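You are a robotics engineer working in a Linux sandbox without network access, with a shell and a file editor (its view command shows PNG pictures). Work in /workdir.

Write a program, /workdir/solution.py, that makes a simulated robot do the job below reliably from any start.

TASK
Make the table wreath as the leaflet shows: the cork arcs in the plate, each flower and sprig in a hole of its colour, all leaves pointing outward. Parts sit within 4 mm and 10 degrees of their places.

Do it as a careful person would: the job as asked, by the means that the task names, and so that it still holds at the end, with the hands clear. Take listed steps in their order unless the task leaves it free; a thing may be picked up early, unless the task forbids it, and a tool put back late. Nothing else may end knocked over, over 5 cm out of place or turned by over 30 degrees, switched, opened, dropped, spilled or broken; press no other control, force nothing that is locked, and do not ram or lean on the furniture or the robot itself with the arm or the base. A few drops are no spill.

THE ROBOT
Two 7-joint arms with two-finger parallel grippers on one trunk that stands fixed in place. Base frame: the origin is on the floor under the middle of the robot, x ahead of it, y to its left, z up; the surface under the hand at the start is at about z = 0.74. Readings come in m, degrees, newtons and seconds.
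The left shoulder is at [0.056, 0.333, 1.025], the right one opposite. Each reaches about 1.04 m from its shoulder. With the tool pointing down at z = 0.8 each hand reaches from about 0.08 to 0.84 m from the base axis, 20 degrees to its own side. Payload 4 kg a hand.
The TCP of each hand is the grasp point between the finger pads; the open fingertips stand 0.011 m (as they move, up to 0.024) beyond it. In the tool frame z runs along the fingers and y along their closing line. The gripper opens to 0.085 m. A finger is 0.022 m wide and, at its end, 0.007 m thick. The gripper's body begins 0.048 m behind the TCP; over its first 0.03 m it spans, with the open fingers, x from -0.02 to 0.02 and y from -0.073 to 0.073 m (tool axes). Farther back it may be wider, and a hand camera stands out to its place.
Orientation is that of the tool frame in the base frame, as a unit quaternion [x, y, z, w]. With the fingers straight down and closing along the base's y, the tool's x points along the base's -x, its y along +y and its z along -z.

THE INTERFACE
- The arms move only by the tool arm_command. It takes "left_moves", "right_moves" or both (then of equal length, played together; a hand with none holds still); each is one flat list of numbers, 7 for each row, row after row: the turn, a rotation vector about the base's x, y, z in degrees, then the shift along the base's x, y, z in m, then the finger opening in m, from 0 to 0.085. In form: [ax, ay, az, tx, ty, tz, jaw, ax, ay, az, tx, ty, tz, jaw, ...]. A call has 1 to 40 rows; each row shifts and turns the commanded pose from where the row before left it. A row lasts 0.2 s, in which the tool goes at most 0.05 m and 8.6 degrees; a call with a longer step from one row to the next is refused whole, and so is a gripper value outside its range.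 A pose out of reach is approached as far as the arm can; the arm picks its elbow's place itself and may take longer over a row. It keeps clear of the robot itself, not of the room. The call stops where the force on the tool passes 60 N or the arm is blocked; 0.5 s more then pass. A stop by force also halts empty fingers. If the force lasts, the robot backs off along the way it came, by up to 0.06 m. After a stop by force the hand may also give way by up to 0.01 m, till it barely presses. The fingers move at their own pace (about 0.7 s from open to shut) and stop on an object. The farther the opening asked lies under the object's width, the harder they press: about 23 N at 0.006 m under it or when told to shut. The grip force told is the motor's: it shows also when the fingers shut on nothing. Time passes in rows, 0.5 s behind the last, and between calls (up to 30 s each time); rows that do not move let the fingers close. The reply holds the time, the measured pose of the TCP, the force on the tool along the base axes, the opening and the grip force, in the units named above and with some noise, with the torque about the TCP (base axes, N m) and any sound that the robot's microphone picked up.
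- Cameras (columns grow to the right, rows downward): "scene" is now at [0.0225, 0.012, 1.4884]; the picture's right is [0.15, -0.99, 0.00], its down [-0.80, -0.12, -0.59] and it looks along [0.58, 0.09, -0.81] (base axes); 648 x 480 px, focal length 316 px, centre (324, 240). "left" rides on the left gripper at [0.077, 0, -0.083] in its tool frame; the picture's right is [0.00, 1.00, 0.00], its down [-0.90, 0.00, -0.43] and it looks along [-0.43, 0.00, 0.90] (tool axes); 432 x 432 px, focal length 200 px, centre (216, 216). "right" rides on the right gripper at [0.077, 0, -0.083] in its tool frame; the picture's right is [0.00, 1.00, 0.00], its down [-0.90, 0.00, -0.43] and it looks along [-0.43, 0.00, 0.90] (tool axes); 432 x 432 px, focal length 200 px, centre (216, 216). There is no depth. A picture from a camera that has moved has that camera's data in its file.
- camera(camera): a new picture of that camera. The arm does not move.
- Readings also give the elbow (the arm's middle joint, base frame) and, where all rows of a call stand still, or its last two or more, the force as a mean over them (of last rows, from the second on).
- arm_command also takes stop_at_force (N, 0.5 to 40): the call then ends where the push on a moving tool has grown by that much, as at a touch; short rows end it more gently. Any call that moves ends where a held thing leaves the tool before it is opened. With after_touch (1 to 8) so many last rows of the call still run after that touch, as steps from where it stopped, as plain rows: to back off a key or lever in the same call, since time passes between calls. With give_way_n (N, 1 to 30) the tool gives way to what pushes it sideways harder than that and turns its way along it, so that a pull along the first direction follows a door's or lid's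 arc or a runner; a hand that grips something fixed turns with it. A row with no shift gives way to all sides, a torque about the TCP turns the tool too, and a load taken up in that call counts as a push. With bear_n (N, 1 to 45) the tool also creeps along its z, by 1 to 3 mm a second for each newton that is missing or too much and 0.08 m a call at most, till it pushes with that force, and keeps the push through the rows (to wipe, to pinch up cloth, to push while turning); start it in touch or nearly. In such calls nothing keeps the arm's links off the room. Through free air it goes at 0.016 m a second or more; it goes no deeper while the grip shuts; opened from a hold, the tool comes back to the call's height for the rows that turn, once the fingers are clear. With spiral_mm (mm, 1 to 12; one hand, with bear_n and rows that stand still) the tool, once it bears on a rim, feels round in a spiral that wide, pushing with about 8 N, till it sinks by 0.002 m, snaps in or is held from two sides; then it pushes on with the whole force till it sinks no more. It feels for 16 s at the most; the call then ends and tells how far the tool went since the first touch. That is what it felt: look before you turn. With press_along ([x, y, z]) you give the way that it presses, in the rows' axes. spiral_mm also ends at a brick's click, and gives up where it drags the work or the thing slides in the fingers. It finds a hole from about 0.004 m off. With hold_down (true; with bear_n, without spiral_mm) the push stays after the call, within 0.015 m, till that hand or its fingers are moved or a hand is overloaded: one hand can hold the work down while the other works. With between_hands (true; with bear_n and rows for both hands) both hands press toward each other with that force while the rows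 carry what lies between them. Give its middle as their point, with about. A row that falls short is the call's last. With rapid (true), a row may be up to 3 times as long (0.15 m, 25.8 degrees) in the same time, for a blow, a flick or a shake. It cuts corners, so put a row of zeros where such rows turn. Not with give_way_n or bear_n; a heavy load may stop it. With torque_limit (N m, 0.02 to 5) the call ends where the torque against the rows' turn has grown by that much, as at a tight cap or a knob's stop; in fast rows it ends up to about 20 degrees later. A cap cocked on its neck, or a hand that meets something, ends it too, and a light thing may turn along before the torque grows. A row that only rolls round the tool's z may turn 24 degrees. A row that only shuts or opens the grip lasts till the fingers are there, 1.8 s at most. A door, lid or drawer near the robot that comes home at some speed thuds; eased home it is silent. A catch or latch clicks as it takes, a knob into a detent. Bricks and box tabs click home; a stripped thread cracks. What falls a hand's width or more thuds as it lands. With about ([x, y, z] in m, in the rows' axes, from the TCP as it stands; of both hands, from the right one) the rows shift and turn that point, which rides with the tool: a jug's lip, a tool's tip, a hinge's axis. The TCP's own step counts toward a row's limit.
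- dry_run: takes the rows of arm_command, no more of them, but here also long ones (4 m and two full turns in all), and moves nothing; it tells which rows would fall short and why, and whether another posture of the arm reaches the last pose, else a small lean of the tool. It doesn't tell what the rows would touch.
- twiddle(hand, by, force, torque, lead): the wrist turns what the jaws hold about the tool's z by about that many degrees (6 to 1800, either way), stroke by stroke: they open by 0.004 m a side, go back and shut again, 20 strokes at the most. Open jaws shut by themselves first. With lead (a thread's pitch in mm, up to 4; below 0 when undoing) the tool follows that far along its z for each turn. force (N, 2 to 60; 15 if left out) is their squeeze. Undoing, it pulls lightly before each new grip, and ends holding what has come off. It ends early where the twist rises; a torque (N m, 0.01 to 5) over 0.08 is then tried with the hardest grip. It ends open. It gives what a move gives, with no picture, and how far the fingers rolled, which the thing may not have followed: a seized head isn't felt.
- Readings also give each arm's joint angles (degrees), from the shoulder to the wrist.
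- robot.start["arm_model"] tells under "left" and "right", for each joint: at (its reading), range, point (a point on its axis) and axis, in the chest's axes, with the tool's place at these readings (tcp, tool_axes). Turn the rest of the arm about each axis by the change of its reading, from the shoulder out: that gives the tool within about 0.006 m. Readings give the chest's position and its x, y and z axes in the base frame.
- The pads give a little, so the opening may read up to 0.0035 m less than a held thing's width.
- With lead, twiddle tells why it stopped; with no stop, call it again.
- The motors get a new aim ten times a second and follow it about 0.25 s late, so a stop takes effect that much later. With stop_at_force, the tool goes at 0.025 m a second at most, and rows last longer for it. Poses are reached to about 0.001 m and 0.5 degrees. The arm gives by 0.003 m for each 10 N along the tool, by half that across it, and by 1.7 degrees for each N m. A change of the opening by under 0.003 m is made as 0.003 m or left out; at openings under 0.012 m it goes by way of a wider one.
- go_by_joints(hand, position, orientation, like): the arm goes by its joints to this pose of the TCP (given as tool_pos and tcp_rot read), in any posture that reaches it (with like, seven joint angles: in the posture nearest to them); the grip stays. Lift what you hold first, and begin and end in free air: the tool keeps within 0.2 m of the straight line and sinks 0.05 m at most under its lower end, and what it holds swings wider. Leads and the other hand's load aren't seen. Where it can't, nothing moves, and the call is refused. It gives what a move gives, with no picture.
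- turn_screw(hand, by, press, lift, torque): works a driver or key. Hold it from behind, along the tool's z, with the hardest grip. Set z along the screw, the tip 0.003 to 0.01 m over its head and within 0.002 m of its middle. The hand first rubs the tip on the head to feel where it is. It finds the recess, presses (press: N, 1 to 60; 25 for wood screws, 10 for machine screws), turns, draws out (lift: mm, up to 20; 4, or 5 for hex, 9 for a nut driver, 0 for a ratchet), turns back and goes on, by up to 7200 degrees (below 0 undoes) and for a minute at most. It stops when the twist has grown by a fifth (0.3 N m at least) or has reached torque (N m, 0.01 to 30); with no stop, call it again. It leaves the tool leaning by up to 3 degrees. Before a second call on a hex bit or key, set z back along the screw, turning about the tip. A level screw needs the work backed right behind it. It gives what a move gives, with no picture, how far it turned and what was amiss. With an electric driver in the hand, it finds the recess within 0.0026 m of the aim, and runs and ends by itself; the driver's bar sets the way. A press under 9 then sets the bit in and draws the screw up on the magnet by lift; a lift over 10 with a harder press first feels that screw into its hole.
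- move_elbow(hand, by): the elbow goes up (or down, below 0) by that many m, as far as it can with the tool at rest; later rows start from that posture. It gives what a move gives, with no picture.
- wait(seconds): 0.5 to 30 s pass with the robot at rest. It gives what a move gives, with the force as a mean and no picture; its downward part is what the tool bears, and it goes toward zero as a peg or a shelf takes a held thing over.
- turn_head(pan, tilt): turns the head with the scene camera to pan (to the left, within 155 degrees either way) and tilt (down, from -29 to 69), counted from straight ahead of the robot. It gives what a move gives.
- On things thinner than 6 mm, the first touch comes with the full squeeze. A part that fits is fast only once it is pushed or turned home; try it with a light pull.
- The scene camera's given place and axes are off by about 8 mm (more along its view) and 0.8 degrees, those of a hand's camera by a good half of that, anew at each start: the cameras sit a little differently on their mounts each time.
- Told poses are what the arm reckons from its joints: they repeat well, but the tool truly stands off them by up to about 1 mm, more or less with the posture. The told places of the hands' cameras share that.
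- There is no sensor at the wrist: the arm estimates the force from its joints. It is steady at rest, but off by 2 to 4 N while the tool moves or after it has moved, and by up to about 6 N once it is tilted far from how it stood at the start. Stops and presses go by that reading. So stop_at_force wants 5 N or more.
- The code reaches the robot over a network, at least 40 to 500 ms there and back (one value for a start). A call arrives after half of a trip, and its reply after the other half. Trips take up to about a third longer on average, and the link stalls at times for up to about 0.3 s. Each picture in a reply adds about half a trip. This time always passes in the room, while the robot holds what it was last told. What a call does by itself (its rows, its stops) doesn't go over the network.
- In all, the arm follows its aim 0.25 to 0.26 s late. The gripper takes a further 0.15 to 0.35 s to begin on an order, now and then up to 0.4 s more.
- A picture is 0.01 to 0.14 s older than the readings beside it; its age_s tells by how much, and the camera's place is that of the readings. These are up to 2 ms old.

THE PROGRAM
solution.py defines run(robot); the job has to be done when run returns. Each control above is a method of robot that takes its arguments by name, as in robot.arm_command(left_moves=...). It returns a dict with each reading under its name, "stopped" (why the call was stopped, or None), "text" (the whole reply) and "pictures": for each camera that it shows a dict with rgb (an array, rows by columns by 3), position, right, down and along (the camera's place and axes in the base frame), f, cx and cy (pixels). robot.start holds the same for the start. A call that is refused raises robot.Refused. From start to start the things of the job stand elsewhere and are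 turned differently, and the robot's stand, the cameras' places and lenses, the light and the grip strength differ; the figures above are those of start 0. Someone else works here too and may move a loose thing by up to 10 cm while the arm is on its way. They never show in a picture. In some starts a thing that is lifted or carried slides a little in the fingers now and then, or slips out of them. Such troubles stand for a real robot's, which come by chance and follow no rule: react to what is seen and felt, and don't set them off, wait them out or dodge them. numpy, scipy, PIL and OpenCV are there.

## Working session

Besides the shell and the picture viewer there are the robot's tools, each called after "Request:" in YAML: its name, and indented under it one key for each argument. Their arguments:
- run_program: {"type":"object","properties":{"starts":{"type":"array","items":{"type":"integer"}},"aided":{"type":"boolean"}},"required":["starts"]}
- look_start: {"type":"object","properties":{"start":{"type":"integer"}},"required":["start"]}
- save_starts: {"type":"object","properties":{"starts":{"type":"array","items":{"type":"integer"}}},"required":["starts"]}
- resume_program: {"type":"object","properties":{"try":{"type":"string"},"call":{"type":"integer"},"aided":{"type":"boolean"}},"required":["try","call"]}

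Start 0 reads:
t: 0.0
left_tool_pos: [0.4338, 0.328, 1.0782]
left_tcp_rot: [-0.002, 1.0, -0.003, 0.0]
left_wrist_force: [0.0, 0.0, 0.0]
left_wrist_torque: [0.0, 0.0, 0.0]
left_opening: 0.0851
left_grasp_force: 0.0
left_joint angles: [-54.0, 33.4, -90.6, 89.4, 33.2, 90.7, 143.5]
left_elbow: [0.184, 0.52, 1.379]
right_tool_pos: [0.4379, -0.1408, 1.0577]
right_tcp_rot: [0.001, 1.0, 0.001, 0.001]
right_wrist_force: [0.0, 0.0, 0.0]
right_wrist_torque: [0.0, 0.0, 0.0]
right_opening: 0.0851
right_grasp_force: 0.1
right_joint angles: [-1.2, 20.0, -39.3, 84.8, 12.7, 79.6, 141.3]
right_elbow: [0.2, -0.3402, 1.422]
chest position: [0.0, 0.0, 1.0249]
chest axes: [[1.0, 0.0, 0.0], [0.0, 1.0, 0.0], [0.0, 0.0, 1.0]]
head pan, tilt: [8.7, 53.9]
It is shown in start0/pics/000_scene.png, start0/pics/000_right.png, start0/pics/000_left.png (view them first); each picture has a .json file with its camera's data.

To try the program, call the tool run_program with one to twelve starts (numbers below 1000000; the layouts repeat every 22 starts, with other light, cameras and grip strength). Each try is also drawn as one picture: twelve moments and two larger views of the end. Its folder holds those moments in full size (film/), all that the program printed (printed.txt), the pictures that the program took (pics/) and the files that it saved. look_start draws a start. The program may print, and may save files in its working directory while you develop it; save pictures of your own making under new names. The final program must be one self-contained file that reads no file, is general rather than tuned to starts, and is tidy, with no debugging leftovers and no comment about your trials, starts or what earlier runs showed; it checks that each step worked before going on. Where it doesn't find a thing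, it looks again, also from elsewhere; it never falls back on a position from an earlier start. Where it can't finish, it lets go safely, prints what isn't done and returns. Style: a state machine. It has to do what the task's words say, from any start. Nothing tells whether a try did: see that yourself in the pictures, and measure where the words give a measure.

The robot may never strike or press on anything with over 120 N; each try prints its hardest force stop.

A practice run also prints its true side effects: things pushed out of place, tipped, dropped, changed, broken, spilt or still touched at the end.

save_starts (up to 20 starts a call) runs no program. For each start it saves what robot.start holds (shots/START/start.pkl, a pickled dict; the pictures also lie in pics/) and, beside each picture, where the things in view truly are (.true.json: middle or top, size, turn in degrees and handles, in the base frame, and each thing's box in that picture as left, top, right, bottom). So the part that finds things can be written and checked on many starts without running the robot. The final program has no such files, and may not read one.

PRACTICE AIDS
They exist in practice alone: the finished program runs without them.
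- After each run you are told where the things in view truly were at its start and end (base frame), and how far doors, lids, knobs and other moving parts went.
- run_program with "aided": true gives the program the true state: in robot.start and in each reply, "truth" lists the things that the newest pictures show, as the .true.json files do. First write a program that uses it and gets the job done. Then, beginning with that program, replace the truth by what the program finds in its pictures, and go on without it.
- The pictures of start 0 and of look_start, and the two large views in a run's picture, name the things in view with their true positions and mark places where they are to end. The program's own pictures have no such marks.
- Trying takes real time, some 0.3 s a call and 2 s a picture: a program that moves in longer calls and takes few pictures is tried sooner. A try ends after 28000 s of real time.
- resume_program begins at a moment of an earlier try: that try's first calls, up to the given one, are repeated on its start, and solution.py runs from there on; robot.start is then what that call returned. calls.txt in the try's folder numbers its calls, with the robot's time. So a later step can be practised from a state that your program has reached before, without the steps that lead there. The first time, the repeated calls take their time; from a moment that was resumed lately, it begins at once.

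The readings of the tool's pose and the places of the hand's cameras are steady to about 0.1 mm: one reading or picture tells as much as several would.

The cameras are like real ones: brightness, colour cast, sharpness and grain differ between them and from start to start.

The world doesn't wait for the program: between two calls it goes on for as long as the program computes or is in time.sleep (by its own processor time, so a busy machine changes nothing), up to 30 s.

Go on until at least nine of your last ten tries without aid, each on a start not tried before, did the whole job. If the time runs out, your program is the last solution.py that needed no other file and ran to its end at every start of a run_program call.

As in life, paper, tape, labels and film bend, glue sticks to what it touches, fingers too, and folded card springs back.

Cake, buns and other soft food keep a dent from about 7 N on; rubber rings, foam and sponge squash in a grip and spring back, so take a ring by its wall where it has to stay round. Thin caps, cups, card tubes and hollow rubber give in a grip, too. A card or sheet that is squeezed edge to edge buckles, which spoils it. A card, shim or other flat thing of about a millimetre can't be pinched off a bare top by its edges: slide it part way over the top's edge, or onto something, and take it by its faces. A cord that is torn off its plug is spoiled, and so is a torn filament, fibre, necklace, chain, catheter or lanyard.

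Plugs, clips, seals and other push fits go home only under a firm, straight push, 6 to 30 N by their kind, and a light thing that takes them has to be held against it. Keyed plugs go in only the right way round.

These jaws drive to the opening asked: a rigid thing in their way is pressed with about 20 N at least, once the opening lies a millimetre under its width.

```bash
cd /workdir && ls -laR . | head -50 && for f in start0/pics/*.json; do echo $f; cat $f; echo; done; nproc; free -g; python3 -c "import cv2, scipy, numpy; print(cv2.__version__, scipy.__version__, numpy.__version__)"
```

```text
.:
total 16
drwxr-xr-x  4 agent agent 4096 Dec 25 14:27 .
drwxr-xr-x 22 root  root  4096 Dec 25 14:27 ..
drwxr-xr-x  2 agent agent 4096 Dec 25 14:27 pics
drwxr-xr-x  3 agent agent 4096 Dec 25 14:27 start0

./pics:
total 8
drwxr-xr-x 2 agent agent 4096 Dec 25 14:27 .
drwxr-xr-x 4 agent agent 4096 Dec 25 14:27 ..

./start0:
total 12
drwxr-xr-x 3 agent agent 4096 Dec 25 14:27 .
drwxr-xr-x 4 agent agent 4096 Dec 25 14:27 ..
drwxr-xr-x 2 agent agent 4096 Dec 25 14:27 pics

./start0/pics:
total 976
drwxr-xr-x 2 agent agent   4096 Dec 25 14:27 .
drwxr-xr-x 3 agent agent   4096 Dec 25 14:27 ..
-rw-r--r-- 1 agent agent    195 Jan  1  1970 000_left.json
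-rw-r--r-- 1 agent agent 301122 Jan  1  1970 000_left.png
-rw-r--r-- 1 agent agent    193 Jan  1  1970 000_right.json
-rw-r--r-- 1 agent agent 251122 Jan  1  1970 000_right.png
-rw-r--r-- 1 agent agent    197 Jan  1  1970 000_scene.json
-rw-r--r-- 1 agent agent 419026 Jan  1  1970 000_scene.png
start0/pics/000_left.json
{"position": [0.3568, 0.3276, 1.1614], "right": [-0.0031, 1.0, -0.0058], "down": [0.9023, 0.0053, 0.431], "along": [0.4311, -0.004, -0.9023], "f": 199.6, "cx": 216.0, "cy": 216.0, "age_s": 0.021}
start0/pics/000_right.json
{"position": [0.3613, -0.141, 1.1408], "right": [0.0016, 1.0, 0.0014], "down": [0.9014, -0.0021, 0.433], "along": [0.433, 0.0005, -0.9014], "f": 199.6, "cx": 216.0, "cy": 216.0, "age_s": 0.035}
start0/pics/000_scene.json
{"position": [0.0225, 0.012, 1.4884], "right": [0.1518, -0.9884, 0.0], "down": [-0.7984, -0.1227, -0.5895], "along": [0.5827, 0.0895, -0.8078], "f": 316.0, "cx": 324.0, "cy": 240.0, "age_s": 0.017}
2
               total        used        free      shared  buff/cache   available
Mem:               3           0           3           0           0           3
Swap:              0           0           0
4.12.0 1.16.1 2.3.5
```

View /workdir/start0/pics/000_scene.png

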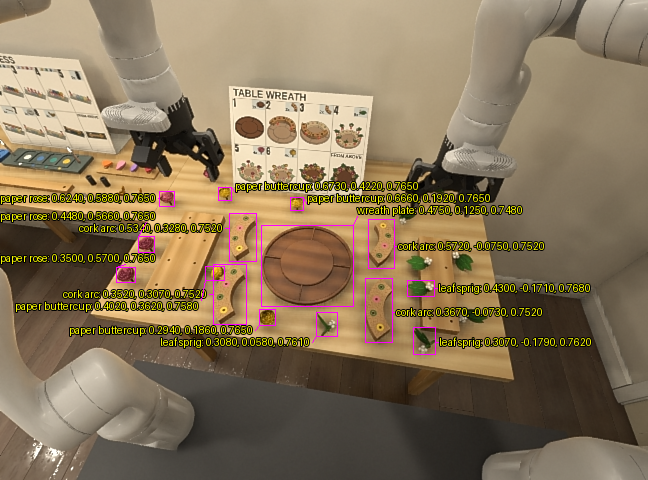

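View /workdir/start0/pics/000_right.png

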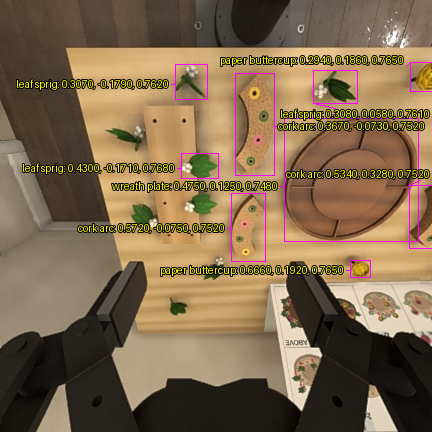

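View /workdir/start0/pics/000_left.png

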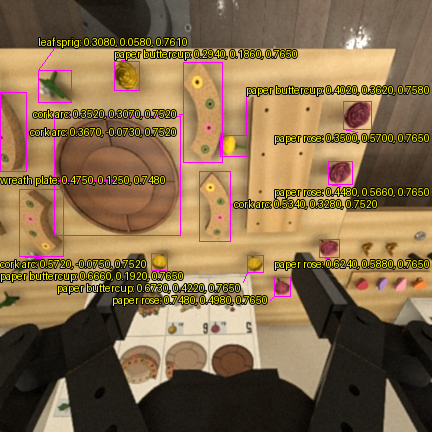

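Request:
save_starts:
  starts: [0,1,2,3,4,5,6,7,8,9,10,11]

```text
shots/0: start.pkl, pics/000_scene.true.json, pics/000_right.true.json, pics/000_left.true.json
shots/1: start.pkl, pics/000_scene.true.json, pics/000_right.true.json, pics/000_left.true.json
shots/2: start.pkl, pics/000_scene.true.json, pics/000_right.true.json, pics/000_left.true.json
shots/3: start.pkl, pics/000_scene.true.json, pics/000_right.true.json, pics/000_left.true.json
shots/4: start.pkl, pics/000_scene.true.json, pics/000_right.true.json, pics/000_left.true.json
shots/5: start.pkl, pics/000_scene.true.json, pics/000_right.true.json, pics/000_left.true.json
shots/6: start.pkl, pics/000_scene.true.json, pics/000_right.true.json, pics/000_left.true.json
shots/7: start.pkl, pics/000_scene.true.json, pics/000_right.true.json, pics/000_left.true.json
shots/8: start.pkl, pics/000_scene.true.json, pics/000_right.true.json, pics/000_left.true.json
shots/9: start.pkl, pics/000_scene.true.json, pics/000_right.true.json, pics/000_left.true.json
shots/10: start.pkl, pics/000_scene.true.json, pics/000_right.true.json, pics/000_left.true.json
shots/11: start.pkl, pics/000_scene.true.json, pics/000_right.true.json, pics/000_left.true.json
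```

```bash
cd /workdir && ls -R shots/0; cat shots/0/pics/000_scene.true.json | python3 -m json.tool | head -150; python3 -c "
import pickle
s=pickle.load(open('shots/0/start.pkl','rb'))
for k,v in s.items():
    if k=='pictures':
        for c,p in v.items(): print(c,{a:(b if a!='rgb' else b.shape) for a,b in p.items()})
    else: print(k,':',v)
"
```

```text
shots/0:
pics
start.pkl

shots/0/pics:
000_left.json
000_left.png
000_left.true.json
000_right.json
000_right.png
000_right.true.json
000_scene.json
000_scene.png
000_scene.true.json
{
    "time_s": 0.0,
    "things": [
        {
            "name": "wreath plate",
            "centre": [
                0.475,
                0.125,
                0.748
            ],
            "size": [
                0.25,
                0.25,
                0.016
            ],
            "yaw": -90.0,
            "tilt": 0,
            "foot_top_z": [
                0.74,
                0.756
            ],
            "box": [
                261,
                225,
                353,
                306
            ]
        },
        {
            "name": "cork arc",
            "centre": [
                0.352,
                0.307,
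                0.752
            ],
            "size": [
                0.16,
                0.062,
                0.024
            ],
            "yaw": 3.0,
            "tilt": 0,
            "foot_top_z": [
                0.74,
                0.764
            ],
            "box": [
                213,
                264,
                246,
                324
            ]
        },
        {
            "name": "cork arc",
            "centre": [
                0.534,
                0.328,
                0.752
            ],
            "size": [
                0.16,
                0.062,
                0.024
            ],
            "yaw": 5.0,
            "tilt": 0,
            "foot_top_z": [
                0.74,
                0.764
            ],
            "box": [
                229,
                213,
                256,
                261
            ]
        },
        {
            "name": "cork arc",
            "centre": [
                0.367,
                -0.073,
                0.752
            ],
            "size": [
                0.16,
                0.062,
                0.024
            ],
            "yaw": -1.0,
            "tilt": 0,
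            "foot_top_z": [
                0.74,
                0.764
            ],
            "box": [
                365,
                278,
                392,
                342
            ]
        },
        {
            "name": "cork arc",
            "centre": [
                0.572,
                -0.075,
                0.752
            ],
            "size": [
                0.16,
                0.062,
                0.024
            ],
            "yaw": 174.0,
            "tilt": 0,
            "foot_top_z": [
                0.74,
                0.764
            ],
            "box": [
                368,
                219,
                394,
                268
            ]
        },
        {
            "name": "paper rose",
            "centre": [
                0.35,
                0.57,
                0.765
            ],
            "size": [
                0.04,
                0.04,
                0.05
            ],
            "yaw": -159.0,
            "tilt": 0,
            "foot_top_z": [
                0.74,
                0.79
            ],
            "box": [
                116,
                267,
                135,
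stopped : None
text : t: 0.0
left_tool_pos: [0.4338, 0.328, 1.0782]
left_tcp_rot: [-0.002, 1.0, -0.003, 0.0]
left_wrist_force: [0.0, 0.0, 0.0]
left_wrist_torque: [0.0, 0.0, 0.0]
left_opening: 0.0851
left_grasp_force: 0.0
left_joint angles: [-54.0, 33.4, -90.6, 89.4, 33.2, 90.7, 143.5]
left_elbow: [0.184, 0.52, 1.379]
right_tool_pos: [0.4379, -0.1408, 1.0577]
right_tcp_rot: [0.001, 1.0, 0.001, 0.001]
right_wrist_force: [0.0, 0.0, 0.0]
right_wrist_torque: [0.0, 0.0, 0.0]
right_opening: 0.0851
right_grasp_force: 0.1
right_joint angles: [-1.2, 20.0, -39.3, 84.8, 12.7, 79.6, 141.3]
right_elbow: [0.2, -0.3402, 1.422]
chest position: [0.0, 0.0, 1.0249]
chest axes: [[1.0, 0.0, 0.0], [0.0, 1.0, 0.0], [0.0, 0.0, 1.0]]
head pan, tilt: [8.7, 53.9]
t : 0.0
left_tool_pos : [0.4338, 0.328, 1.0782]
left_tcp_rot : [-0.002, 1.0, -0.003, 0.0]
left_wrist_force : [0.0, 0.0, 0.0]
left_wrist_torque : [0.0, 0.0, 0.0]
left_opening : 0.0851
left_grasp_force : 0.0
left_joint angles : [-54.0, 33.4, -90.6, 89.4, 33.2, 90.7, 143.5]
left_elbow : [0.184, 0.52, 1.379]
right_tool_pos : [0.4379, -0.1408, 1.0577]
right_tcp_rot : [0.001, 1.0, 0.001, 0.001]
right_wrist_force : [0.0, 0.0, 0.0]
right_wrist_torque : [0.0, 0.0, 0.0]
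right_opening : 0.0851
right_grasp_force : 0.1
right_joint angles : [-1.2, 20.0, -39.3, 84.8, 12.7, 79.6, 141.3]
right_elbow : [0.2, -0.3402, 1.422]
chest position : [0.0, 0.0, 1.0249]
chest axes : [[1.0, 0.0, 0.0], [0.0, 1.0, 0.0], [0.0, 0.0, 1.0]]
head pan, tilt : [8.7, 53.9]
scene {'position': array([0.0225, 0.012 , 1.4884]), 'right': array([ 0.1518, -0.9884,  0.    ]), 'down': array([-0.7984, -0.1227, -0.5895]), 'along': array([ 0.5827,  0.0895, -0.8078]), 'f': 316.0, 'cx': 324.0, 'cy': 240.0, 'age_s': 0.017, 'rgb': (480, 648, 3)}
right {'position': array([ 0.3613, -0.141 ,  1.1408]), 'right': array([0.0016, 1.    , 0.0014]), 'down': array([ 0.9014, -0.0021,  0.433 ]), 'along': array([ 4.330e-01,  5.000e-04, -9.014e-01]), 'f': 199.6, 'cx': 216.0, 'cy': 216.0, 'age_s': 0.035, 'rgb': (432, 432, 3)}
left {'position': array([0.3568, 0.3276, 1.1614]), 'right': array([-0.0031,  1.    , -0.0058]), 'down': array([0.9023, 0.0053, 0.431 ]), 'along': array([ 0.4311, -0.004 , -0.9023]), 'f': 199.6, 'cx': 216.0, 'cy': 216.0, 'age_s': 0.021, 'rgb': (432, 432, 3)}
arm_model : {'left': {'at': [-53.95, 33.43, -90.64, 89.38, 33.15, 90.68, 143.54], 'range': [[-175.0, 175.0], [-126.0, 126.0], [-175.0, 175.0], [2.0, 145.0], [-175.0, 175.0], [-117.0, 117.0], [-175.0, 175.0]], 'point': [[0.06, 0.33, -0.1284], [0.0557, 0.3332, 0.0], [0.1187, 0.4306, 0.1756], [0.1837, 0.5201, 0.3547], [0.3486, 0.3926, 0.3613], [0.4339, 0.3298, 0.363], [0.4338, 0.3287, 0.1955]], 'axis': [[0.0, 0.0, -1.0], [-0.8085, 0.5885, 0.0], [0.3242, 0.4454, 0.8346], [0.5001, 0.6682, -0.5508], [0.8064, -0.5911, 0.0152], [0.5912, 0.8065, -0.0048], [-0.0003, -0.0058, -1.0]], 'slides': [False, False, False, False, False, False, False], 'tcp': [0.4338, 0.3279, 0.0535], 'tool_axes': [[-1.0, -0.0037, 0.0003], [-0.0037, 1.0, -0.0058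], [-0.0003, -0.0058, -1.0]]}, 'right': {'at': [-1.21, 19.95, -39.29, 84.79, 12.69, 79.63, 141.29], 'range': [[-175.0, 175.0], [-126.0, 126.0], [-175.0, 175.0], [2.0, 145.0], [-175.0, 175.0], [-117.0, 117.0], [-175.0, 175.0]], 'point': [[0.06, -0.33, -0.1284], [0.0599, -0.3354, 0.0], [0.1315, -0.3433, 0.1978], [0.1996, -0.3398, 0.3969], [0.3561, -0.2067, 0.3612], [0.4374, -0.1414, 0.3424], [0.4376, -0.1411, 0.1749]], 'axis': [[0.0, 0.0, 1.0], [0.0211, 0.9998, 0.0], [-0.3412, 0.0072, -0.94], [-0.5788, 0.7863, 0.2161], [-0.7686, -0.6145, 0.1777], [-0.6245, 0.781, -0.0001], [-0.0018, -0.0014, 1.0]], 'slides': [False, False, False, False, False, False, False], 'tcp': [0.4379, -0.1409, 0.0329], 'tool_axes': [[-1.0, 0.001, -0.0018], [0.001, 1.0, 0.0014], [0.0018, 0.0014, -1.0]]}}
```

Request:
save_starts:
  starts: [12,13,14,15,16,17,18,19,20,21]

```text
shots/12: start.pkl, pics/000_scene.true.json, pics/000_right.true.json, pics/000_left.true.json
shots/13: start.pkl, pics/000_scene.true.json, pics/000_right.true.json, pics/000_left.true.json
shots/14: start.pkl, pics/000_scene.true.json, pics/000_right.true.json, pics/000_left.true.json
shots/15: start.pkl, pics/000_scene.true.json, pics/000_right.true.json, pics/000_left.true.json
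shots/16: start.pkl, pics/000_scene.true.json, pics/000_right.true.json, pics/000_left.true.json
shots/17: start.pkl, pics/000_scene.true.json, pics/000_right.true.json, pics/000_left.true.json
shots/18: start.pkl, pics/000_scene.true.json, pics/000_right.true.json, pics/000_left.true.json
shots/19: start.pkl, pics/000_scene.true.json, pics/000_right.true.json, pics/000_left.true.json
shots/20: start.pkl, pics/000_scene.true.json, pics/000_right.true.json, pics/000_left.true.json
shots/21: start.pkl, pics/000_scene.true.json, pics/000_right.true.json, pics/000_left.true.json
```

```bash
cd /workdir && mkdir -p tools tmp && cat > tools/tr.py <<'E'
import json,sys,glob
def things(s):
    out={}
    for c in ['scene','right','left']:
        d=json.load(open(f'/workdir/shots/{s}/pics/000_{c}.true.json'))
        for t in d['things']:
            out[(t['name'],tuple(t.get('centre',t.get('top',[0]))))]=t
    return [out[k] for k in sorted(out)]
if __name__=='__main__':
  for s in sys.argv[1:]:
    print('start',s)
    for t in things(s):
        print('  ',{k:v for k,v in t.items() if k!='box'})
E
python3 tools/tr.py 0 1 2; python3 -c "
from PIL import Image
im=Image.open('shots/0/pics/000_scene.png'); im.crop((90,70,520,400)).resize((1720,1320),Image.BICUBIC).save('tmp/a.png')"
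```

```text
start 0
   {'name': 'cork arc', 'centre': [0.352, 0.307, 0.752], 'size': [0.16, 0.062, 0.024], 'yaw': 3.0, 'tilt': 0, 'foot_top_z': [0.74, 0.764]}
   {'name': 'cork arc', 'centre': [0.367, -0.073, 0.752], 'size': [0.16, 0.062, 0.024], 'yaw': -1.0, 'tilt': 0, 'foot_top_z': [0.74, 0.764]}
   {'name': 'cork arc', 'centre': [0.534, 0.328, 0.752], 'size': [0.16, 0.062, 0.024], 'yaw': 5.0, 'tilt': 0, 'foot_top_z': [0.74, 0.764]}
   {'name': 'cork arc', 'centre': [0.572, -0.075, 0.752], 'size': [0.16, 0.062, 0.024], 'yaw': 174.0, 'tilt': 0, 'foot_top_z': [0.74, 0.764]}
   {'name': 'leaf sprig', 'centre': [0.307, -0.179, 0.762], 'size': [0.065, 0.045, 0.047], 'yaw': 43.0, 'tilt': 90, 'foot_top_z': [0.725, 0.799]}
   {'name': 'leaf sprig', 'centre': [0.308, 0.058, 0.761], 'size': [0.065, 0.045, 0.047], 'yaw': 62.0, 'tilt': 78, 'foot_top_z': [0.72, 0.803]}
   {'name': 'leaf sprig', 'centre': [0.43, -0.171, 0.768], 'size': [0.065, 0.045, 0.047], 'yaw': 90.0, 'tilt': 4, 'foot_top_z': [0.742, 0.794]}
   {'name': 'paper buttercup', 'centre': [0.294, 0.186, 0.765], 'size': [0.037, 0.037, 0.05], 'yaw': -125.0, 'tilt': 0, 'foot_top_z': [0.74, 0.79]}
   {'name': 'paper buttercup', 'centre': [0.402, 0.362, 0.758], 'size': [0.037, 0.037, 0.05], 'yaw': 173.0, 'tilt': 90, 'foot_top_z': [0.732, 0.784]}
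   {'name': 'paper buttercup', 'centre': [0.666, 0.192, 0.765], 'size': [0.037, 0.037, 0.05], 'yaw': -14.0, 'tilt': 0, 'foot_top_z': [0.74, 0.79]}
   {'name': 'paper buttercup', 'centre': [0.673, 0.422, 0.765], 'size': [0.037, 0.037, 0.05], 'yaw': -81.0, 'tilt': 0, 'foot_top_z': [0.74, 0.79]}
   {'name': 'paper rose', 'centre': [0.35, 0.57, 0.765], 'size': [0.04, 0.04, 0.05], 'yaw': -159.0, 'tilt': 0, 'foot_top_z': [0.74, 0.79]}
   {'name': 'paper rose', 'centre': [0.448, 0.566, 0.765], 'size': [0.04, 0.04, 0.05], 'yaw': 152.0, 'tilt': 0, 'foot_top_z': [0.74, 0.79]}
   {'name': 'paper rose', 'centre': [0.624, 0.588, 0.765], 'size': [0.04, 0.04, 0.05], 'yaw': 127.0, 'tilt': 0, 'foot_top_z': [0.74, 0.79]}
   {'name': 'paper rose', 'centre': [0.748, 0.498, 0.765], 'size': [0.04, 0.04, 0.05], 'yaw': -18.0, 'tilt': 0, 'foot_top_z': [0.74, 0.79]}
   {'name': 'wreath plate', 'centre': [0.475, 0.125, 0.748], 'size': [0.25, 0.25, 0.016], 'yaw': -90.0, 'tilt': 0, 'foot_top_z': [0.74, 0.756]}
start 1
   {'name': 'cork arc', 'centre': [0.453, 0.208, 0.752], 'size': [0.16, 0.062, 0.024], 'yaw': -2.0, 'tilt': 0, 'foot_top_z': [0.74, 0.764]}
   {'name': 'cork arc', 'centre': [0.464, -0.218, 0.752], 'size': [0.16, 0.062, 0.024], 'yaw': 171.0, 'tilt': 0, 'foot_top_z': [0.74, 0.764]}
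   {'name': 'cork arc', 'centre': [0.665, 0.17, 0.752], 'size': [0.16, 0.062, 0.024], 'yaw': 0.0, 'tilt': 0, 'foot_top_z': [0.74, 0.764]}
   {'name': 'cork arc', 'centre': [0.734, -0.228, 0.752], 'size': [0.16, 0.062, 0.024], 'yaw': 168.0, 'tilt': 0, 'foot_top_z': [0.74, 0.764]}
   {'name': 'leaf sprig', 'centre': [0.391, -0.426, 0.761], 'size': [0.065, 0.045, 0.047], 'yaw': 72.0, 'tilt': 79, 'foot_top_z': [0.72, 0.803]}
   {'name': 'leaf sprig', 'centre': [0.457, -0.326, 0.768], 'size': [0.065, 0.045, 0.047], 'yaw': 90.0, 'tilt': 4, 'foot_top_z': [0.743, 0.794]}
   {'name': 'leaf sprig', 'centre': [0.532, -0.446, 0.761], 'size': [0.065, 0.045, 0.047], 'yaw': -168.0, 'tilt': 78, 'foot_top_z': [0.72, 0.803]}
   {'name': 'paper buttercup', 'centre': [0.497, 0.435, 0.765], 'size': [0.037, 0.037, 0.05], 'yaw': -52.0, 'tilt': 0, 'foot_top_z': [0.74, 0.79]}
   {'name': 'paper buttercup', 'centre': [0.665, 0.241, 0.765], 'size': [0.037, 0.037, 0.05], 'yaw': 0.0, 'tilt': 0, 'foot_top_z': [0.74, 0.79]}
   {'name': 'paper buttercup', 'centre': [0.696, -0.048, 0.765], 'size': [0.037, 0.037, 0.05], 'yaw': 14.0, 'tilt': 0, 'foot_top_z': [0.74, 0.79]}
   {'name': 'paper buttercup', 'centre': [0.734, 0.416, 0.765], 'size': [0.037, 0.037, 0.05], 'yaw': -71.0, 'tilt': 0, 'foot_top_z': [0.74, 0.79]}
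   {'name': 'paper rose', 'centre': [0.4, 0.304, 0.765], 'size': [0.04, 0.04, 0.05], 'yaw': -152.0, 'tilt': 0, 'foot_top_z': [0.74, 0.79]}
   {'name': 'paper rose', 'centre': [0.599, 0.238, 0.765], 'size': [0.04, 0.04, 0.05], 'yaw': -11.0, 'tilt': 0, 'foot_top_z': [0.74, 0.79]}
   {'name': 'paper rose', 'centre': [0.638, 0.432, 0.765], 'size': [0.04, 0.04, 0.05], 'yaw': 134.0, 'tilt': 0, 'foot_top_z': [0.74, 0.79]}
   {'name': 'paper rose', 'centre': [0.754, 0.263, 0.765], 'size': [0.04, 0.04, 0.05], 'yaw': 84.0, 'tilt': 0, 'foot_top_z': [0.74, 0.79]}
   {'name': 'wreath plate', 'centre': [0.501, -0.011, 0.748], 'size': [0.25, 0.25, 0.016], 'yaw': 178.0, 'tilt': 0, 'foot_top_z': [0.74, 0.756]}
start 2
   {'name': 'cork arc', 'centre': [0.407, 0.275, 0.752], 'size': [0.16, 0.062, 0.024], 'yaw': -9.0, 'tilt': 0, 'foot_top_z': [0.74, 0.764]}
   {'name': 'cork arc', 'centre': [0.415, -0.128, 0.752], 'size': [0.16, 0.062, 0.024], 'yaw': 177.0, 'tilt': 0, 'foot_top_z': [0.74, 0.764]}
   {'name': 'cork arc', 'centre': [0.615, 0.27, 0.752], 'size': [0.16, 0.062, 0.024], 'yaw': 0.0, 'tilt': 0, 'foot_top_z': [0.74, 0.764]}
   {'name': 'cork arc', 'centre': [0.617, -0.116, 0.752], 'size': [0.16, 0.062, 0.024], 'yaw': 179.0, 'tilt': 0, 'foot_top_z': [0.74, 0.764]}
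   {'name': 'leaf sprig', 'centre': [0.407, -0.226, 0.768], 'size': [0.065, 0.045, 0.047], 'yaw': 90.0, 'tilt': 4, 'foot_top_z': [0.743, 0.794]}
   {'name': 'leaf sprig', 'centre': [0.43, -0.359, 0.761], 'size': [0.065, 0.045, 0.047], 'yaw': -155.0, 'tilt': 78, 'foot_top_z': [0.72, 0.803]}
   {'name': 'leaf sprig', 'centre': [0.776, -0.282, 0.761], 'size': [0.065, 0.045, 0.047], 'yaw': -138.0, 'tilt': 78, 'foot_top_z': [0.72, 0.803]}
   {'name': 'paper buttercup', 'centre': [0.341, 0.428, 0.765], 'size': [0.037, 0.037, 0.05], 'yaw': -19.0, 'tilt': 0, 'foot_top_z': [0.74, 0.79]}
   {'name': 'paper buttercup', 'centre': [0.388, 0.535, 0.765], 'size': [0.037, 0.037, 0.05], 'yaw': 9.0, 'tilt': 0, 'foot_top_z': [0.74, 0.79]}
   {'name': 'paper buttercup', 'centre': [0.56, 0.337, 0.765], 'size': [0.037, 0.037, 0.05], 'yaw': 96.0, 'tilt': 0, 'foot_top_z': [0.74, 0.79]}
   {'name': 'paper buttercup', 'centre': [0.588, 0.553, 0.765], 'size': [0.037, 0.037, 0.05], 'yaw': 43.0, 'tilt': 0, 'foot_top_z': [0.74, 0.79]}
   {'name': 'paper rose', 'centre': [0.348, 0.118, 0.765], 'size': [0.04, 0.04, 0.05], 'yaw': -99.0, 'tilt': 0, 'foot_top_z': [0.74, 0.79]}
   {'name': 'paper rose', 'centre': [0.505, 0.522, 0.765], 'size': [0.04, 0.04, 0.05], 'yaw': 1.0, 'tilt': 0, 'foot_top_z': [0.74, 0.79]}
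   {'name': 'paper rose', 'centre': [0.679, 0.548, 0.765], 'size': [0.04, 0.04, 0.05], 'yaw': -113.0, 'tilt': 0, 'foot_top_z': [0.74, 0.79]}
   {'name': 'paper rose', 'centre': [0.701, 0.196, 0.765], 'size': [0.04, 0.04, 0.05], 'yaw': -98.0, 'tilt': 0, 'foot_top_z': [0.74, 0.79]}
   {'name': 'wreath plate', 'centre': [0.521, 0.067, 0.748], 'size': [0.25, 0.25, 0.016], 'yaw': -94.0, 'tilt': 0, 'foot_top_z': [0.74, 0.756]}
```

View /workdir/tmp/a.png

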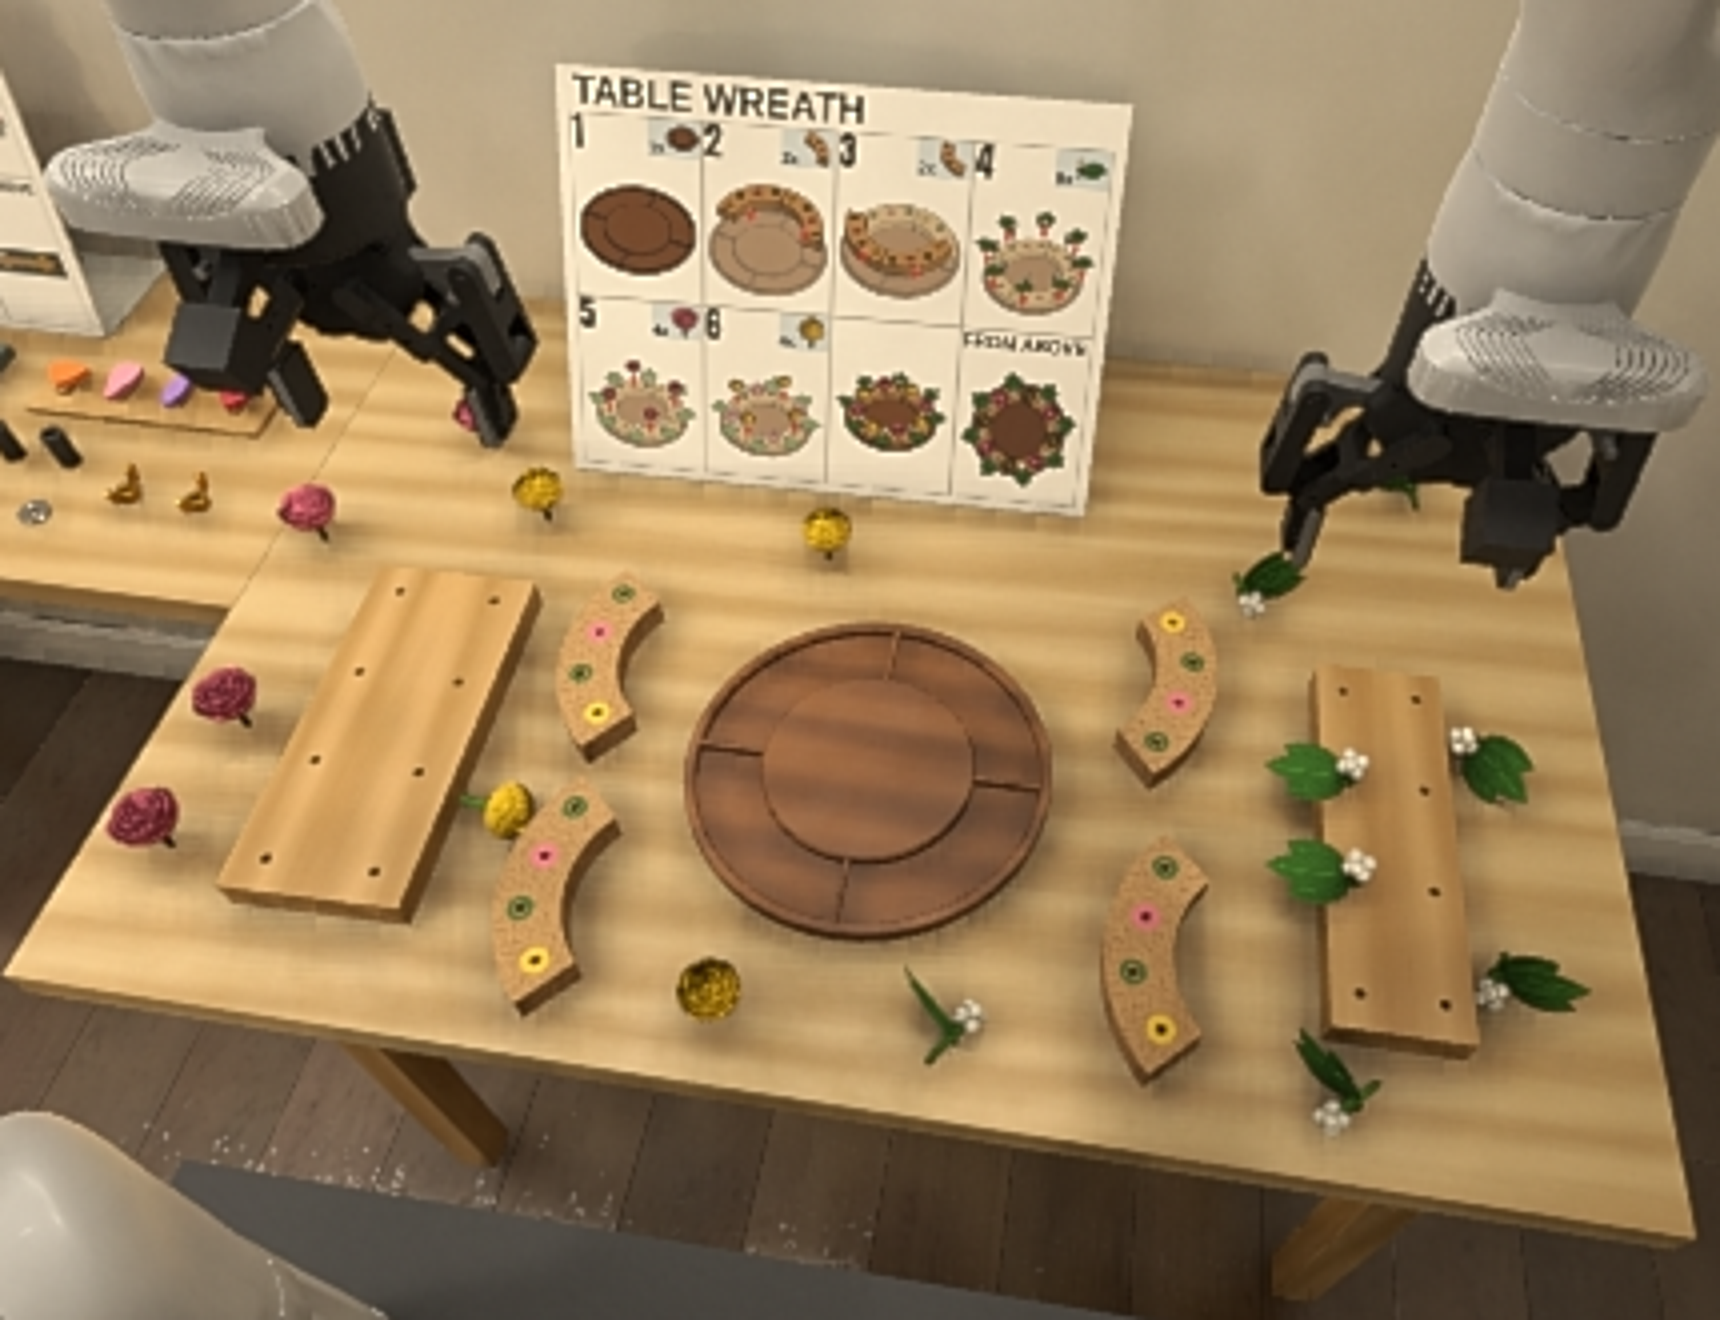

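```bash
cd /workdir && python3 -c "
from PIL import Image, ImageDraw
for k in range(6):
    W=Image.new('RGB',(1800,1400))
    for i in range(4):
        s=k*4+i
        if s>21: break
        im=Image.open(f'shots/{s}/pics/000_scene.png').crop((90,60,558,424)).resize((900,700),Image.BICUBIC)
        ImageDraw.Draw(im).text((5,5),str(s),fill=(255,0,0))
        W.paste(im,((i%2)*900,(i//2)*700))
    W.save(f'tmp/m{k}.png')
"; python3 - <<'E'
import sys; sys.path.insert(0,'/workdir/tools')
from tr import things
import pickle
for s in range(22):
    T=things(s)
    st=pickle.load(open(f'/workdir/shots/{s}/start.pkl','rb'))
    pl=[t for t in T if t['name']=='wreath plate'][0]
    print(s,'plate',pl['centre'],pl['yaw'],'L',st['left_tool_pos'],'R',st['right_tool_pos'],st['head pan, tilt'],st['chest position'])
    for n in sorted(set(t['name'] for t in T)):
        if n=='wreath plate': continue
        print('     ',n,[(t['centre'][0],t['centre'][1],int(t['yaw']),t['tilt']) for t in T if t['name']==n])
E
```

```text
0 plate [0.475, 0.125, 0.748] -90.0 L [0.4338, 0.328, 1.0782] R [0.4379, -0.1408, 1.0577] [8.7, 53.9] [0.0, 0.0, 1.0249]
      cork arc [(0.352, 0.307, 3, 0), (0.367, -0.073, -1, 0), (0.534, 0.328, 5, 0), (0.572, -0.075, 174, 0)]
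      leaf sprig [(0.307, -0.179, 43, 90), (0.308, 0.058, 62, 78), (0.43, -0.171, 90, 4)]
      paper buttercup [(0.294, 0.186, -125, 0), (0.402, 0.362, 173, 90), (0.666, 0.192, -14, 0), (0.673, 0.422, -81, 0)]
      paper rose [(0.35, 0.57, -159, 0), (0.448, 0.566, 152, 0), (0.624, 0.588, 127, 0), (0.748, 0.498, -18, 0)]
1 plate [0.501, -0.011, 0.748] 178.0 L [0.5374, 0.0813, 1.0092] R [0.4609, -0.2887, 1.0647] [-3.2, 52.5] [-0.0001, -0.0002, 1.025]
      cork arc [(0.453, 0.208, -2, 0), (0.464, -0.218, 171, 0), (0.665, 0.17, 0, 0), (0.734, -0.228, 168, 0)]
      leaf sprig [(0.391, -0.426, 72, 79), (0.457, -0.326, 90, 4), (0.532, -0.446, -168, 78)]
      paper buttercup [(0.497, 0.435, -52, 0), (0.665, 0.241, 0, 0), (0.696, -0.048, 14, 0), (0.734, 0.416, -71, 0)]
      paper rose [(0.4, 0.304, -152, 0), (0.599, 0.238, -11, 0), (0.638, 0.432, 134, 0), (0.754, 0.263, 84, 0)]
2 plate [0.521, 0.067, 0.748] -94.0 L [0.4915, 0.2319, 1.0153] R [0.4422, -0.1263, 1.0391] [2.8, 52.3] [-0.0001, 0.0, 1.0248]
      cork arc [(0.407, 0.275, -9, 0), (0.415, -0.128, 177, 0), (0.615, 0.27, 0, 0), (0.617, -0.116, 179, 0)]
      leaf sprig [(0.407, -0.226, 90, 4), (0.43, -0.359, -155, 78), (0.776, -0.282, -138, 78)]
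      paper buttercup [(0.341, 0.428, -19, 0), (0.388, 0.535, 9, 0), (0.56, 0.337, 96, 0), (0.588, 0.553, 43, 0)]
      paper rose [(0.348, 0.118, -99, 0), (0.505, 0.522, 1, 0), (0.679, 0.548, -113, 0), (0.701, 0.196, -98, 0)]
3 plate [0.533, -0.09, 0.748] 177.0 L [0.4477, 0.1048, 1.0839] R [0.4617, -0.287, 1.0648] [-5.6, 56.5] [-0.0, 0.0, 1.0248]
      cork arc [(0.375, -0.27, -180, 0), (0.383, 0.102, -6, 0), (0.565, -0.27, -180, 0), (0.587, 0.126, 4, 0)]
      leaf sprig [(0.263, -0.466, 162, 37), (0.288, -0.357, -86, 78), (0.382, -0.471, -91, 4)]
      paper buttercup [(0.289, 0.201, -36, 0), (0.59, 0.185, 61, 62), (0.658, 0.293, 133, 0), (0.677, 0.223, -132, 0)]
      paper rose [(0.339, 0.376, 158, 0), (0.417, 0.378, 127, 0), (0.536, 0.388, 84, 0), (0.752, 0.224, 81, 0)]
4 plate [0.473, -0.032, 0.748] 1.0 L [0.4384, 0.1371, 1.0551] R [0.5301, -0.3482, 0.9808] [-5.2, 53.3] [0.0001, 0.0001, 1.0249]
      cork arc [(0.403, -0.222, 176, 0), (0.428, 0.142, 0, 0), (0.604, -0.216, -173, 0), (0.692, 0.174, -3, 0)]
      leaf sprig [(0.329, -0.331, -63, 78), (0.34, -0.467, -73, 78), (0.516, -0.31, 17, 41)]
      paper buttercup [(0.346, 0.428, 138, 0), (0.556, 0.165, -37, 0), (0.781, 0.419, 169, 0), (0.8, 0.287, 44, 0)]
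      paper rose [(0.346, 0.3, 174, 0), (0.408, 0.356, 90, 0), (0.436, 0.433, 20, 0), (0.595, 0.426, 109, 0)]
5 plate [0.416, 0.132, 0.748] -90.0 L [0.5152, 0.3579, 1.0634] R [0.518, -0.1635, 1.0158] [11.0, 66.1] [-0.0001, 0.0, 1.0249]
      cork arc [(0.228, 0.133, 91, 0), (0.321, -0.074, -169, 0), (0.525, 0.309, -1, 0), (0.546, -0.061, 177, 0)]
      leaf sprig [(0.238, -0.274, 91, 78), (0.272, -0.15, 14, 90), (0.382, -0.295, 74, 78)]
      paper buttercup [(0.253, 0.578, 164, 0), (0.383, 0.506, 114, 0), (0.441, 0.581, 88, 0), (0.601, 0.448, -157, 0)]
      paper rose [(0.247, 0.504, -177, 0), (0.297, 0.353, -160, 0), (0.39, 0.334, 29, 0), (0.596, 0.556, 1, 0)]
6 plate [0.492, 0.082, 0.748] -90.0 L [0.4154, 0.1975, 1.0804] R [0.5048, -0.2014, 0.9882] [7.5, 60.8] [0.0001, 0.0001, 1.025]
      cork arc [(0.364, -0.111, 165, 0), (0.376, 0.26, 3, 0), (0.565, 0.27, 0, 0), (0.578, -0.109, 179, 0)]
      leaf sprig [(0.33, -0.353, -146, 78), (0.34, -0.204, -129, 78), (0.528, -0.398, -9, 78)]
      paper buttercup [(0.367, 0.528, -82, 0), (0.509, 0.518, 165, 0), (0.592, 0.341, 93, 0), (0.619, 0.52, -85, 0)]
      paper rose [(0.281, 0.498, -115, 0), (0.283, 0.412, -44, 0), (0.452, 0.343, -150, 0), (0.69, 0.41, 59, 0)]
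7 plate [0.555, 0.127, 0.748] -88.0 L [0.5743, 0.4062, 0.9947] R [0.5181, -0.1652, 0.993] [7.6, 55.8] [-0.0, 0.0001, 1.0248]
      cork arc [(0.402, -0.072, 178, 0), (0.425, 0.32, 0, 0), (0.617, 0.327, -167, 0), (0.627, -0.055, -178, 0)]
      leaf sprig [(0.321, -0.32, -86, 78), (0.418, -0.302, -152, 78), (0.482, -0.176, 90, 4), (0.766, -0.206, -105, 78)]
      paper buttercup [(0.355, 0.398, -21, 0), (0.384, 0.231, 68, 0), (0.501, 0.548, -3, 0), (0.81, 0.4, 82, 0)]
      paper rose [(0.414, 0.588, 176, 0), (0.621, 0.588, 138, 0), (0.707, 0.51, 163, 0)]
8 plate [0.481, 0.07, 0.748] -87.0 L [0.4818, 0.2518, 1.0493] R [0.5342, -0.1033, 1.0126] [6.9, 59.1] [-0.0, -0.0, 1.0248]
      cork arc [(0.352, -0.12, 177, 0), (0.384, 0.277, 1, 0), (0.553, -0.115, 177, 0), (0.598, 0.277, 3, 0)]
      leaf sprig [(0.334, -0.36, -154, 78), (0.422, -0.217, -136, 90), (0.705, -0.208, 117, 78)]
      paper buttercup [(0.279, 0.433, -30, 0), (0.342, 0.329, 7, 90), (0.398, 0.526, 4, 0), (0.643, 0.525, 31, 0)]
      paper rose [(0.329, 0.54, -165, 0), (0.358, 0.456, 90, 0), (0.469, 0.538, 55, 0), (0.713, 0.413, -67, 0)]
9 plate [0.524, -0.029, 0.748] -5.0 L [0.5041, 0.2005, 1.0379] R [0.4722, -0.2689, 1.0631] [-4.6, 63.1] [-0.0, -0.0002, 1.0249]
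      cork arc [(0.352, -0.233, 170, 0), (0.376, 0.167, 1, 0), (0.559, 0.163, -2, 0), (0.585, -0.216, -179, 0)]
      leaf sprig [(0.295, -0.095, -38, 78), (0.364, -0.464, -94, 78), (0.459, -0.498, 7, 78)]
      paper buttercup [(0.3, 0.277, -37, 0), (0.327, 0.426, 30, 0), (0.471, 0.427, 36, 0), (0.753, 0.35, 0, 0)]
      paper rose [(0.346, 0.025, -33, 0), (0.433, 0.284, -90, 0), (0.496, 0.234, -92, 0), (0.542, 0.395, -127, 0)]
10 plate [0.584, 0.076, 0.748] -87.0 L [0.4933, 0.2278, 0.9892] R [0.5138, -0.1776, 0.9934] [4.6, 51.4] [-0.0001, -0.0001, 1.0247]
      cork arc [(0.473, 0.266, -6, 0), (0.479, -0.122, -179, 0), (0.68, -0.107, -2, 0), (0.688, 0.262, 5, 0)]
      leaf sprig [(0.409, 0.052, 98, 78), (0.41, -0.393, -1, 78), (0.532, -0.226, 90, 4)]
      paper buttercup [(0.493, 0.528, 15, 0), (0.69, 0.375, -86, 0), (0.713, 0.524, -176, 0), (0.833, 0.424, -88, 0)]
      paper rose [(0.397, 0.403, -78, 0), (0.409, 0.534, -156, 0), (0.591, 0.535, 136, 0), (0.875, 0.29, -164, 0)]
11 plate [0.543, 0.016, 0.748] -92.0 L [0.5054, 0.1992, 1.0316] R [0.4872, -0.2415, 1.0594] [-0.2, 55.4] [0.0002, -0.0002, 1.0248]
      cork arc [(0.425, -0.17, -180, 0), (0.434, 0.218, 0, 0), (0.61, -0.173, 179, 0), (0.659, 0.195, -2, 0)]
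      leaf sprig [(0.333, -0.002, -98, 78), (0.39, -0.436, 9, 78), (0.405, -0.258, 9, 46)]
      paper buttercup [(0.345, 0.396, -144, 0), (0.388, 0.268, 155, 114), (0.704, 0.47, 126, 0), (0.762, 0.339, -42, 0)]
      paper rose [(0.346, 0.465, 83, 0), (0.427, 0.497, -158, 0), (0.522, 0.47, 115, 0), (0.585, 0.268, 176, 0)]
12 plate [0.445, 0.02, 0.748] -94.0 L [0.4284, 0.1674, 1.0736] R [0.5545, -0.3309, 0.9941] [4.8, 59.8] [-0.0, 0.0001, 1.0249]
      cork arc [(0.31, 0.22, 6, 0), (0.335, -0.169, 179, 0), (0.518, 0.212, 4, 0), (0.539, -0.187, 173, 0)]
      leaf sprig [(0.258, -0.39, -137, 78), (0.27, -0.274, 54, 79), (0.382, -0.276, 90, 4)]
      paper buttercup [(0.292, 0.471, -32, 0), (0.374, 0.443, -37, 0), (0.533, 0.287, -168, 0), (0.624, 0.309, 52, 0)]
      paper rose [(0.241, 0.388, -102, 0), (0.434, 0.289, 90, 0), (0.45, 0.475, 106, 0), (0.545, 0.501, 109, 0)]
13 plate [0.56, 0.015, 0.748] -96.0 L [0.4427, 0.124, 1.0717] R [0.4924, -0.2303, 1.0434] [0.3, 54.5] [-0.0001, 0.0, 1.0247]
      cork arc [(0.369, -0.04, -94, 0), (0.404, 0.234, 14, 0), (0.609, 0.231, 8, 0), (0.617, -0.174, 179, 0)]
      leaf sprig [(0.361, -0.428, -55, 78), (0.407, -0.276, 90, 4), (0.499, -0.256, 15, 47)]
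      paper buttercup [(0.335, 0.456, -125, 0), (0.429, 0.488, -63, 0), (0.747, 0.33, -67, 132), (0.805, 0.409, -142, 180)]
      paper rose [(0.335, 0.365, -2, 0), (0.347, 0.084, 76, 0), (0.577, 0.471, -12, 0), (0.652, 0.487, -136, 0)]
14 plate [0.516, -0.036, 0.748] 2.0 L [0.4865, 0.2424, 1.0483] R [0.4291, -0.1654, 1.0867] [1.5, 58.5] [-0.0001, 0.0, 1.0248]
      cork arc [(0.45, -0.217, 179, 0), (0.455, 0.148, -2, 0), (0.649, -0.216, 179, 0), (0.744, 0.12, -78, 0)]
      leaf sprig [(0.474, -0.443, -172, 78), (0.485, -0.282, 174, 78), (0.551, -0.31, 93, 4)]
      paper buttercup [(0.386, 0.349, -55, 0), (0.441, 0.23, 78, 0), (0.578, 0.199, 120, 0), (0.763, 0.386, -68, 0)]
      paper rose [(0.403, 0.433, 128, 0), (0.502, 0.44, 121, 0), (0.624, 0.431, -133, 0), (0.866, 0.296, 64, 0)]
15 plate [0.459, -0.018, 0.748] -89.0 L [0.4486, 0.0986, 1.0648] R [0.4817, -0.2516, 1.039] [-2.9, 55.9] [0.0001, -0.0, 1.0248]
      cork arc [(0.371, 0.169, 1, 0), (0.386, -0.23, 4, 0), (0.561, 0.188, -159, 0), (0.568, -0.205, 175, 0)]
      leaf sprig [(0.338, -0.443, 165, 78), (0.432, -0.326, 90, 4), (0.501, -0.505, 13, 78)]
      paper buttercup [(0.298, 0.256, -44, 0), (0.434, 0.455, 155, 0), (0.512, 0.423, 135, 0), (0.796, 0.244, 32, 0)]
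      paper rose [(0.282, 0.342, 120, 0), (0.354, 0.443, -102, 0), (0.43, 0.391, -70, 0), (0.72, 0.363, -17, 0)]
16 plate [0.477, -0.077, 0.748] -81.0 L [0.4542, 0.0725, 1.0544] R [0.4666, -0.2788, 1.0747] [-8.5, 54.1] [-0.0001, 0.0001, 1.0248]
      cork arc [(0.464, -0.279, -179, 0), (0.475, 0.12, 0, 0), (0.665, -0.276, 177, 0), (0.711, -0.073, -62, 0)]
      leaf sprig [(0.403, -0.366, 129, 68), (0.434, -0.515, -122, 78), (0.532, -0.376, 90, 4)]
      paper buttercup [(0.519, 0.187, -109, 0), (0.665, 0.396, 51, 0), (0.743, 0.105, -135, 0), (0.826, 0.241, -69, 0)]
      paper rose [(0.396, 0.252, -114, 0), (0.44, 0.371, 80, 0), (0.522, 0.384, 85, 0), (0.765, 0.393, -13, 0)]
17 plate [0.623, -0.083, 0.748] -89.0 L [0.5177, 0.1636, 1.0353] R [0.5085, -0.2801, 1.003] [-8.6, 59.4] [-0.0, 0.0001, 1.0247]
      cork arc [(0.437, -0.192, -86, 0), (0.511, 0.103, 5, 0), (0.735, 0.125, -7, 0), (0.806, -0.252, 95, 0)]
      leaf sprig [(0.433, -0.521, -78, 78), (0.472, -0.346, 80, 57), (0.548, -0.294, -34, 78)]
      paper buttercup [(0.533, 0.162, 111, 132), (0.608, 0.185, 6, 0), (0.696, 0.377, -168, 0), (0.858, 0.229, 140, 0)]
      paper rose [(0.428, 0.306, -61, 0), (0.463, 0.383, 148, 0), (0.58, 0.383, -157, 0), (0.844, 0.317, 139, 0)]
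18 plate [0.471, -0.027, 0.748] -179.0 L [0.4469, 0.1069, 1.0344] R [0.5411, -0.3839, 0.9869] [-4.4, 54.1] [0.0, -0.0001, 1.0248]
      cork arc [(0.399, 0.173, -1, 0), (0.436, -0.212, -175, 0), (0.627, -0.212, -176, 0), (0.65, 0.16, -1, 0)]
      leaf sprig [(0.372, -0.301, 114, 78), (0.487, -0.327, 91, 4), (0.764, -0.336, 73, 78)]
      paper buttercup [(0.347, 0.246, 97, 0), (0.507, 0.395, 58, 0), (0.714, 0.388, 63, 0), (0.754, 0.272, -21, 0)]
      paper rose [(0.342, 0.376, 4, 0), (0.427, 0.45, -64, 0), (0.594, 0.427, 26, 0), (0.626, 0.247, 69, 0)]
19 plate [0.475, 0.125, 0.748] -90.0 L [0.4937, 0.3428, 0.9862] R [0.4371, -0.1442, 1.0827] [10.5, 57.6] [-0.0, 0.0001, 1.0248]
      cork arc [(0.377, -0.066, 180, 0), (0.418, 0.333, 155, 0), (0.579, -0.073, -175, 0), (0.654, 0.24, -87, 0)]
      leaf sprig [(0.3, 0.014, 35, 78), (0.34, -0.347, -12, 78), (0.432, -0.176, 90, 4)]
      paper buttercup [(0.278, 0.411, 111, 0), (0.479, 0.603, -32, 180), (0.584, 0.589, 163, 0), (0.709, 0.415, 102, 0)]
      paper rose [(0.282, 0.239, -136, 0), (0.321, 0.574, 167, 0), (0.694, 0.573, 133, 0), (0.726, 0.475, -7, 0)]
20 plate [0.487, 0.034, 0.748] 176.0 L [0.4236, 0.179, 1.0619] R [0.4771, -0.2596, 1.0742] [3.7, 53.7] [-0.0001, 0.0001, 1.0248]
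      cork arc [(0.467, -0.164, -173, 0), (0.471, 0.225, 3, 0), (0.654, -0.158, 170, 0), (0.665, 0.22, 0, 0)]
      leaf sprig [(0.398, -0.327, 170, 66), (0.458, -0.413, -171, 78), (0.532, -0.276, 90, 4)]
      paper buttercup [(0.472, 0.282, 7, 81), (0.53, 0.489, -67, 0), (0.625, 0.464, -17, 0), (0.685, 0.299, 139, 0)]
      paper rose [(0.384, 0.402, -55, 0), (0.462, 0.485, 159, 0), (0.608, 0.334, -90, 0), (0.669, 0.005, -48, 0)]
21 plate [0.544, -0.027, 0.748] -98.0 L [0.5219, 0.1504, 1.0306] R [0.4547, -0.2969, 1.0259] [-3.7, 52.7] [-0.0, -0.0001, 1.0249]
      cork arc [(0.471, 0.17, 0, 0), (0.475, -0.22, -180, 0), (0.651, 0.163, -3, 0), (0.684, -0.22, -178, 0)]
      leaf sprig [(0.387, -0.295, -100, 78), (0.427, -0.494, -49, 78), (0.532, -0.326, 90, 4)]
      paper buttercup [(0.509, 0.223, -167, 110), (0.609, 0.241, 62, 0), (0.668, 0.418, 148, 0), (0.743, 0.242, -49, 0)]
      paper rose [(0.395, 0.32, 131, 0), (0.407, 0.432, -133, 0), (0.544, 0.424, 17, 0), (0.833, 0.331, 108, 0)]
```

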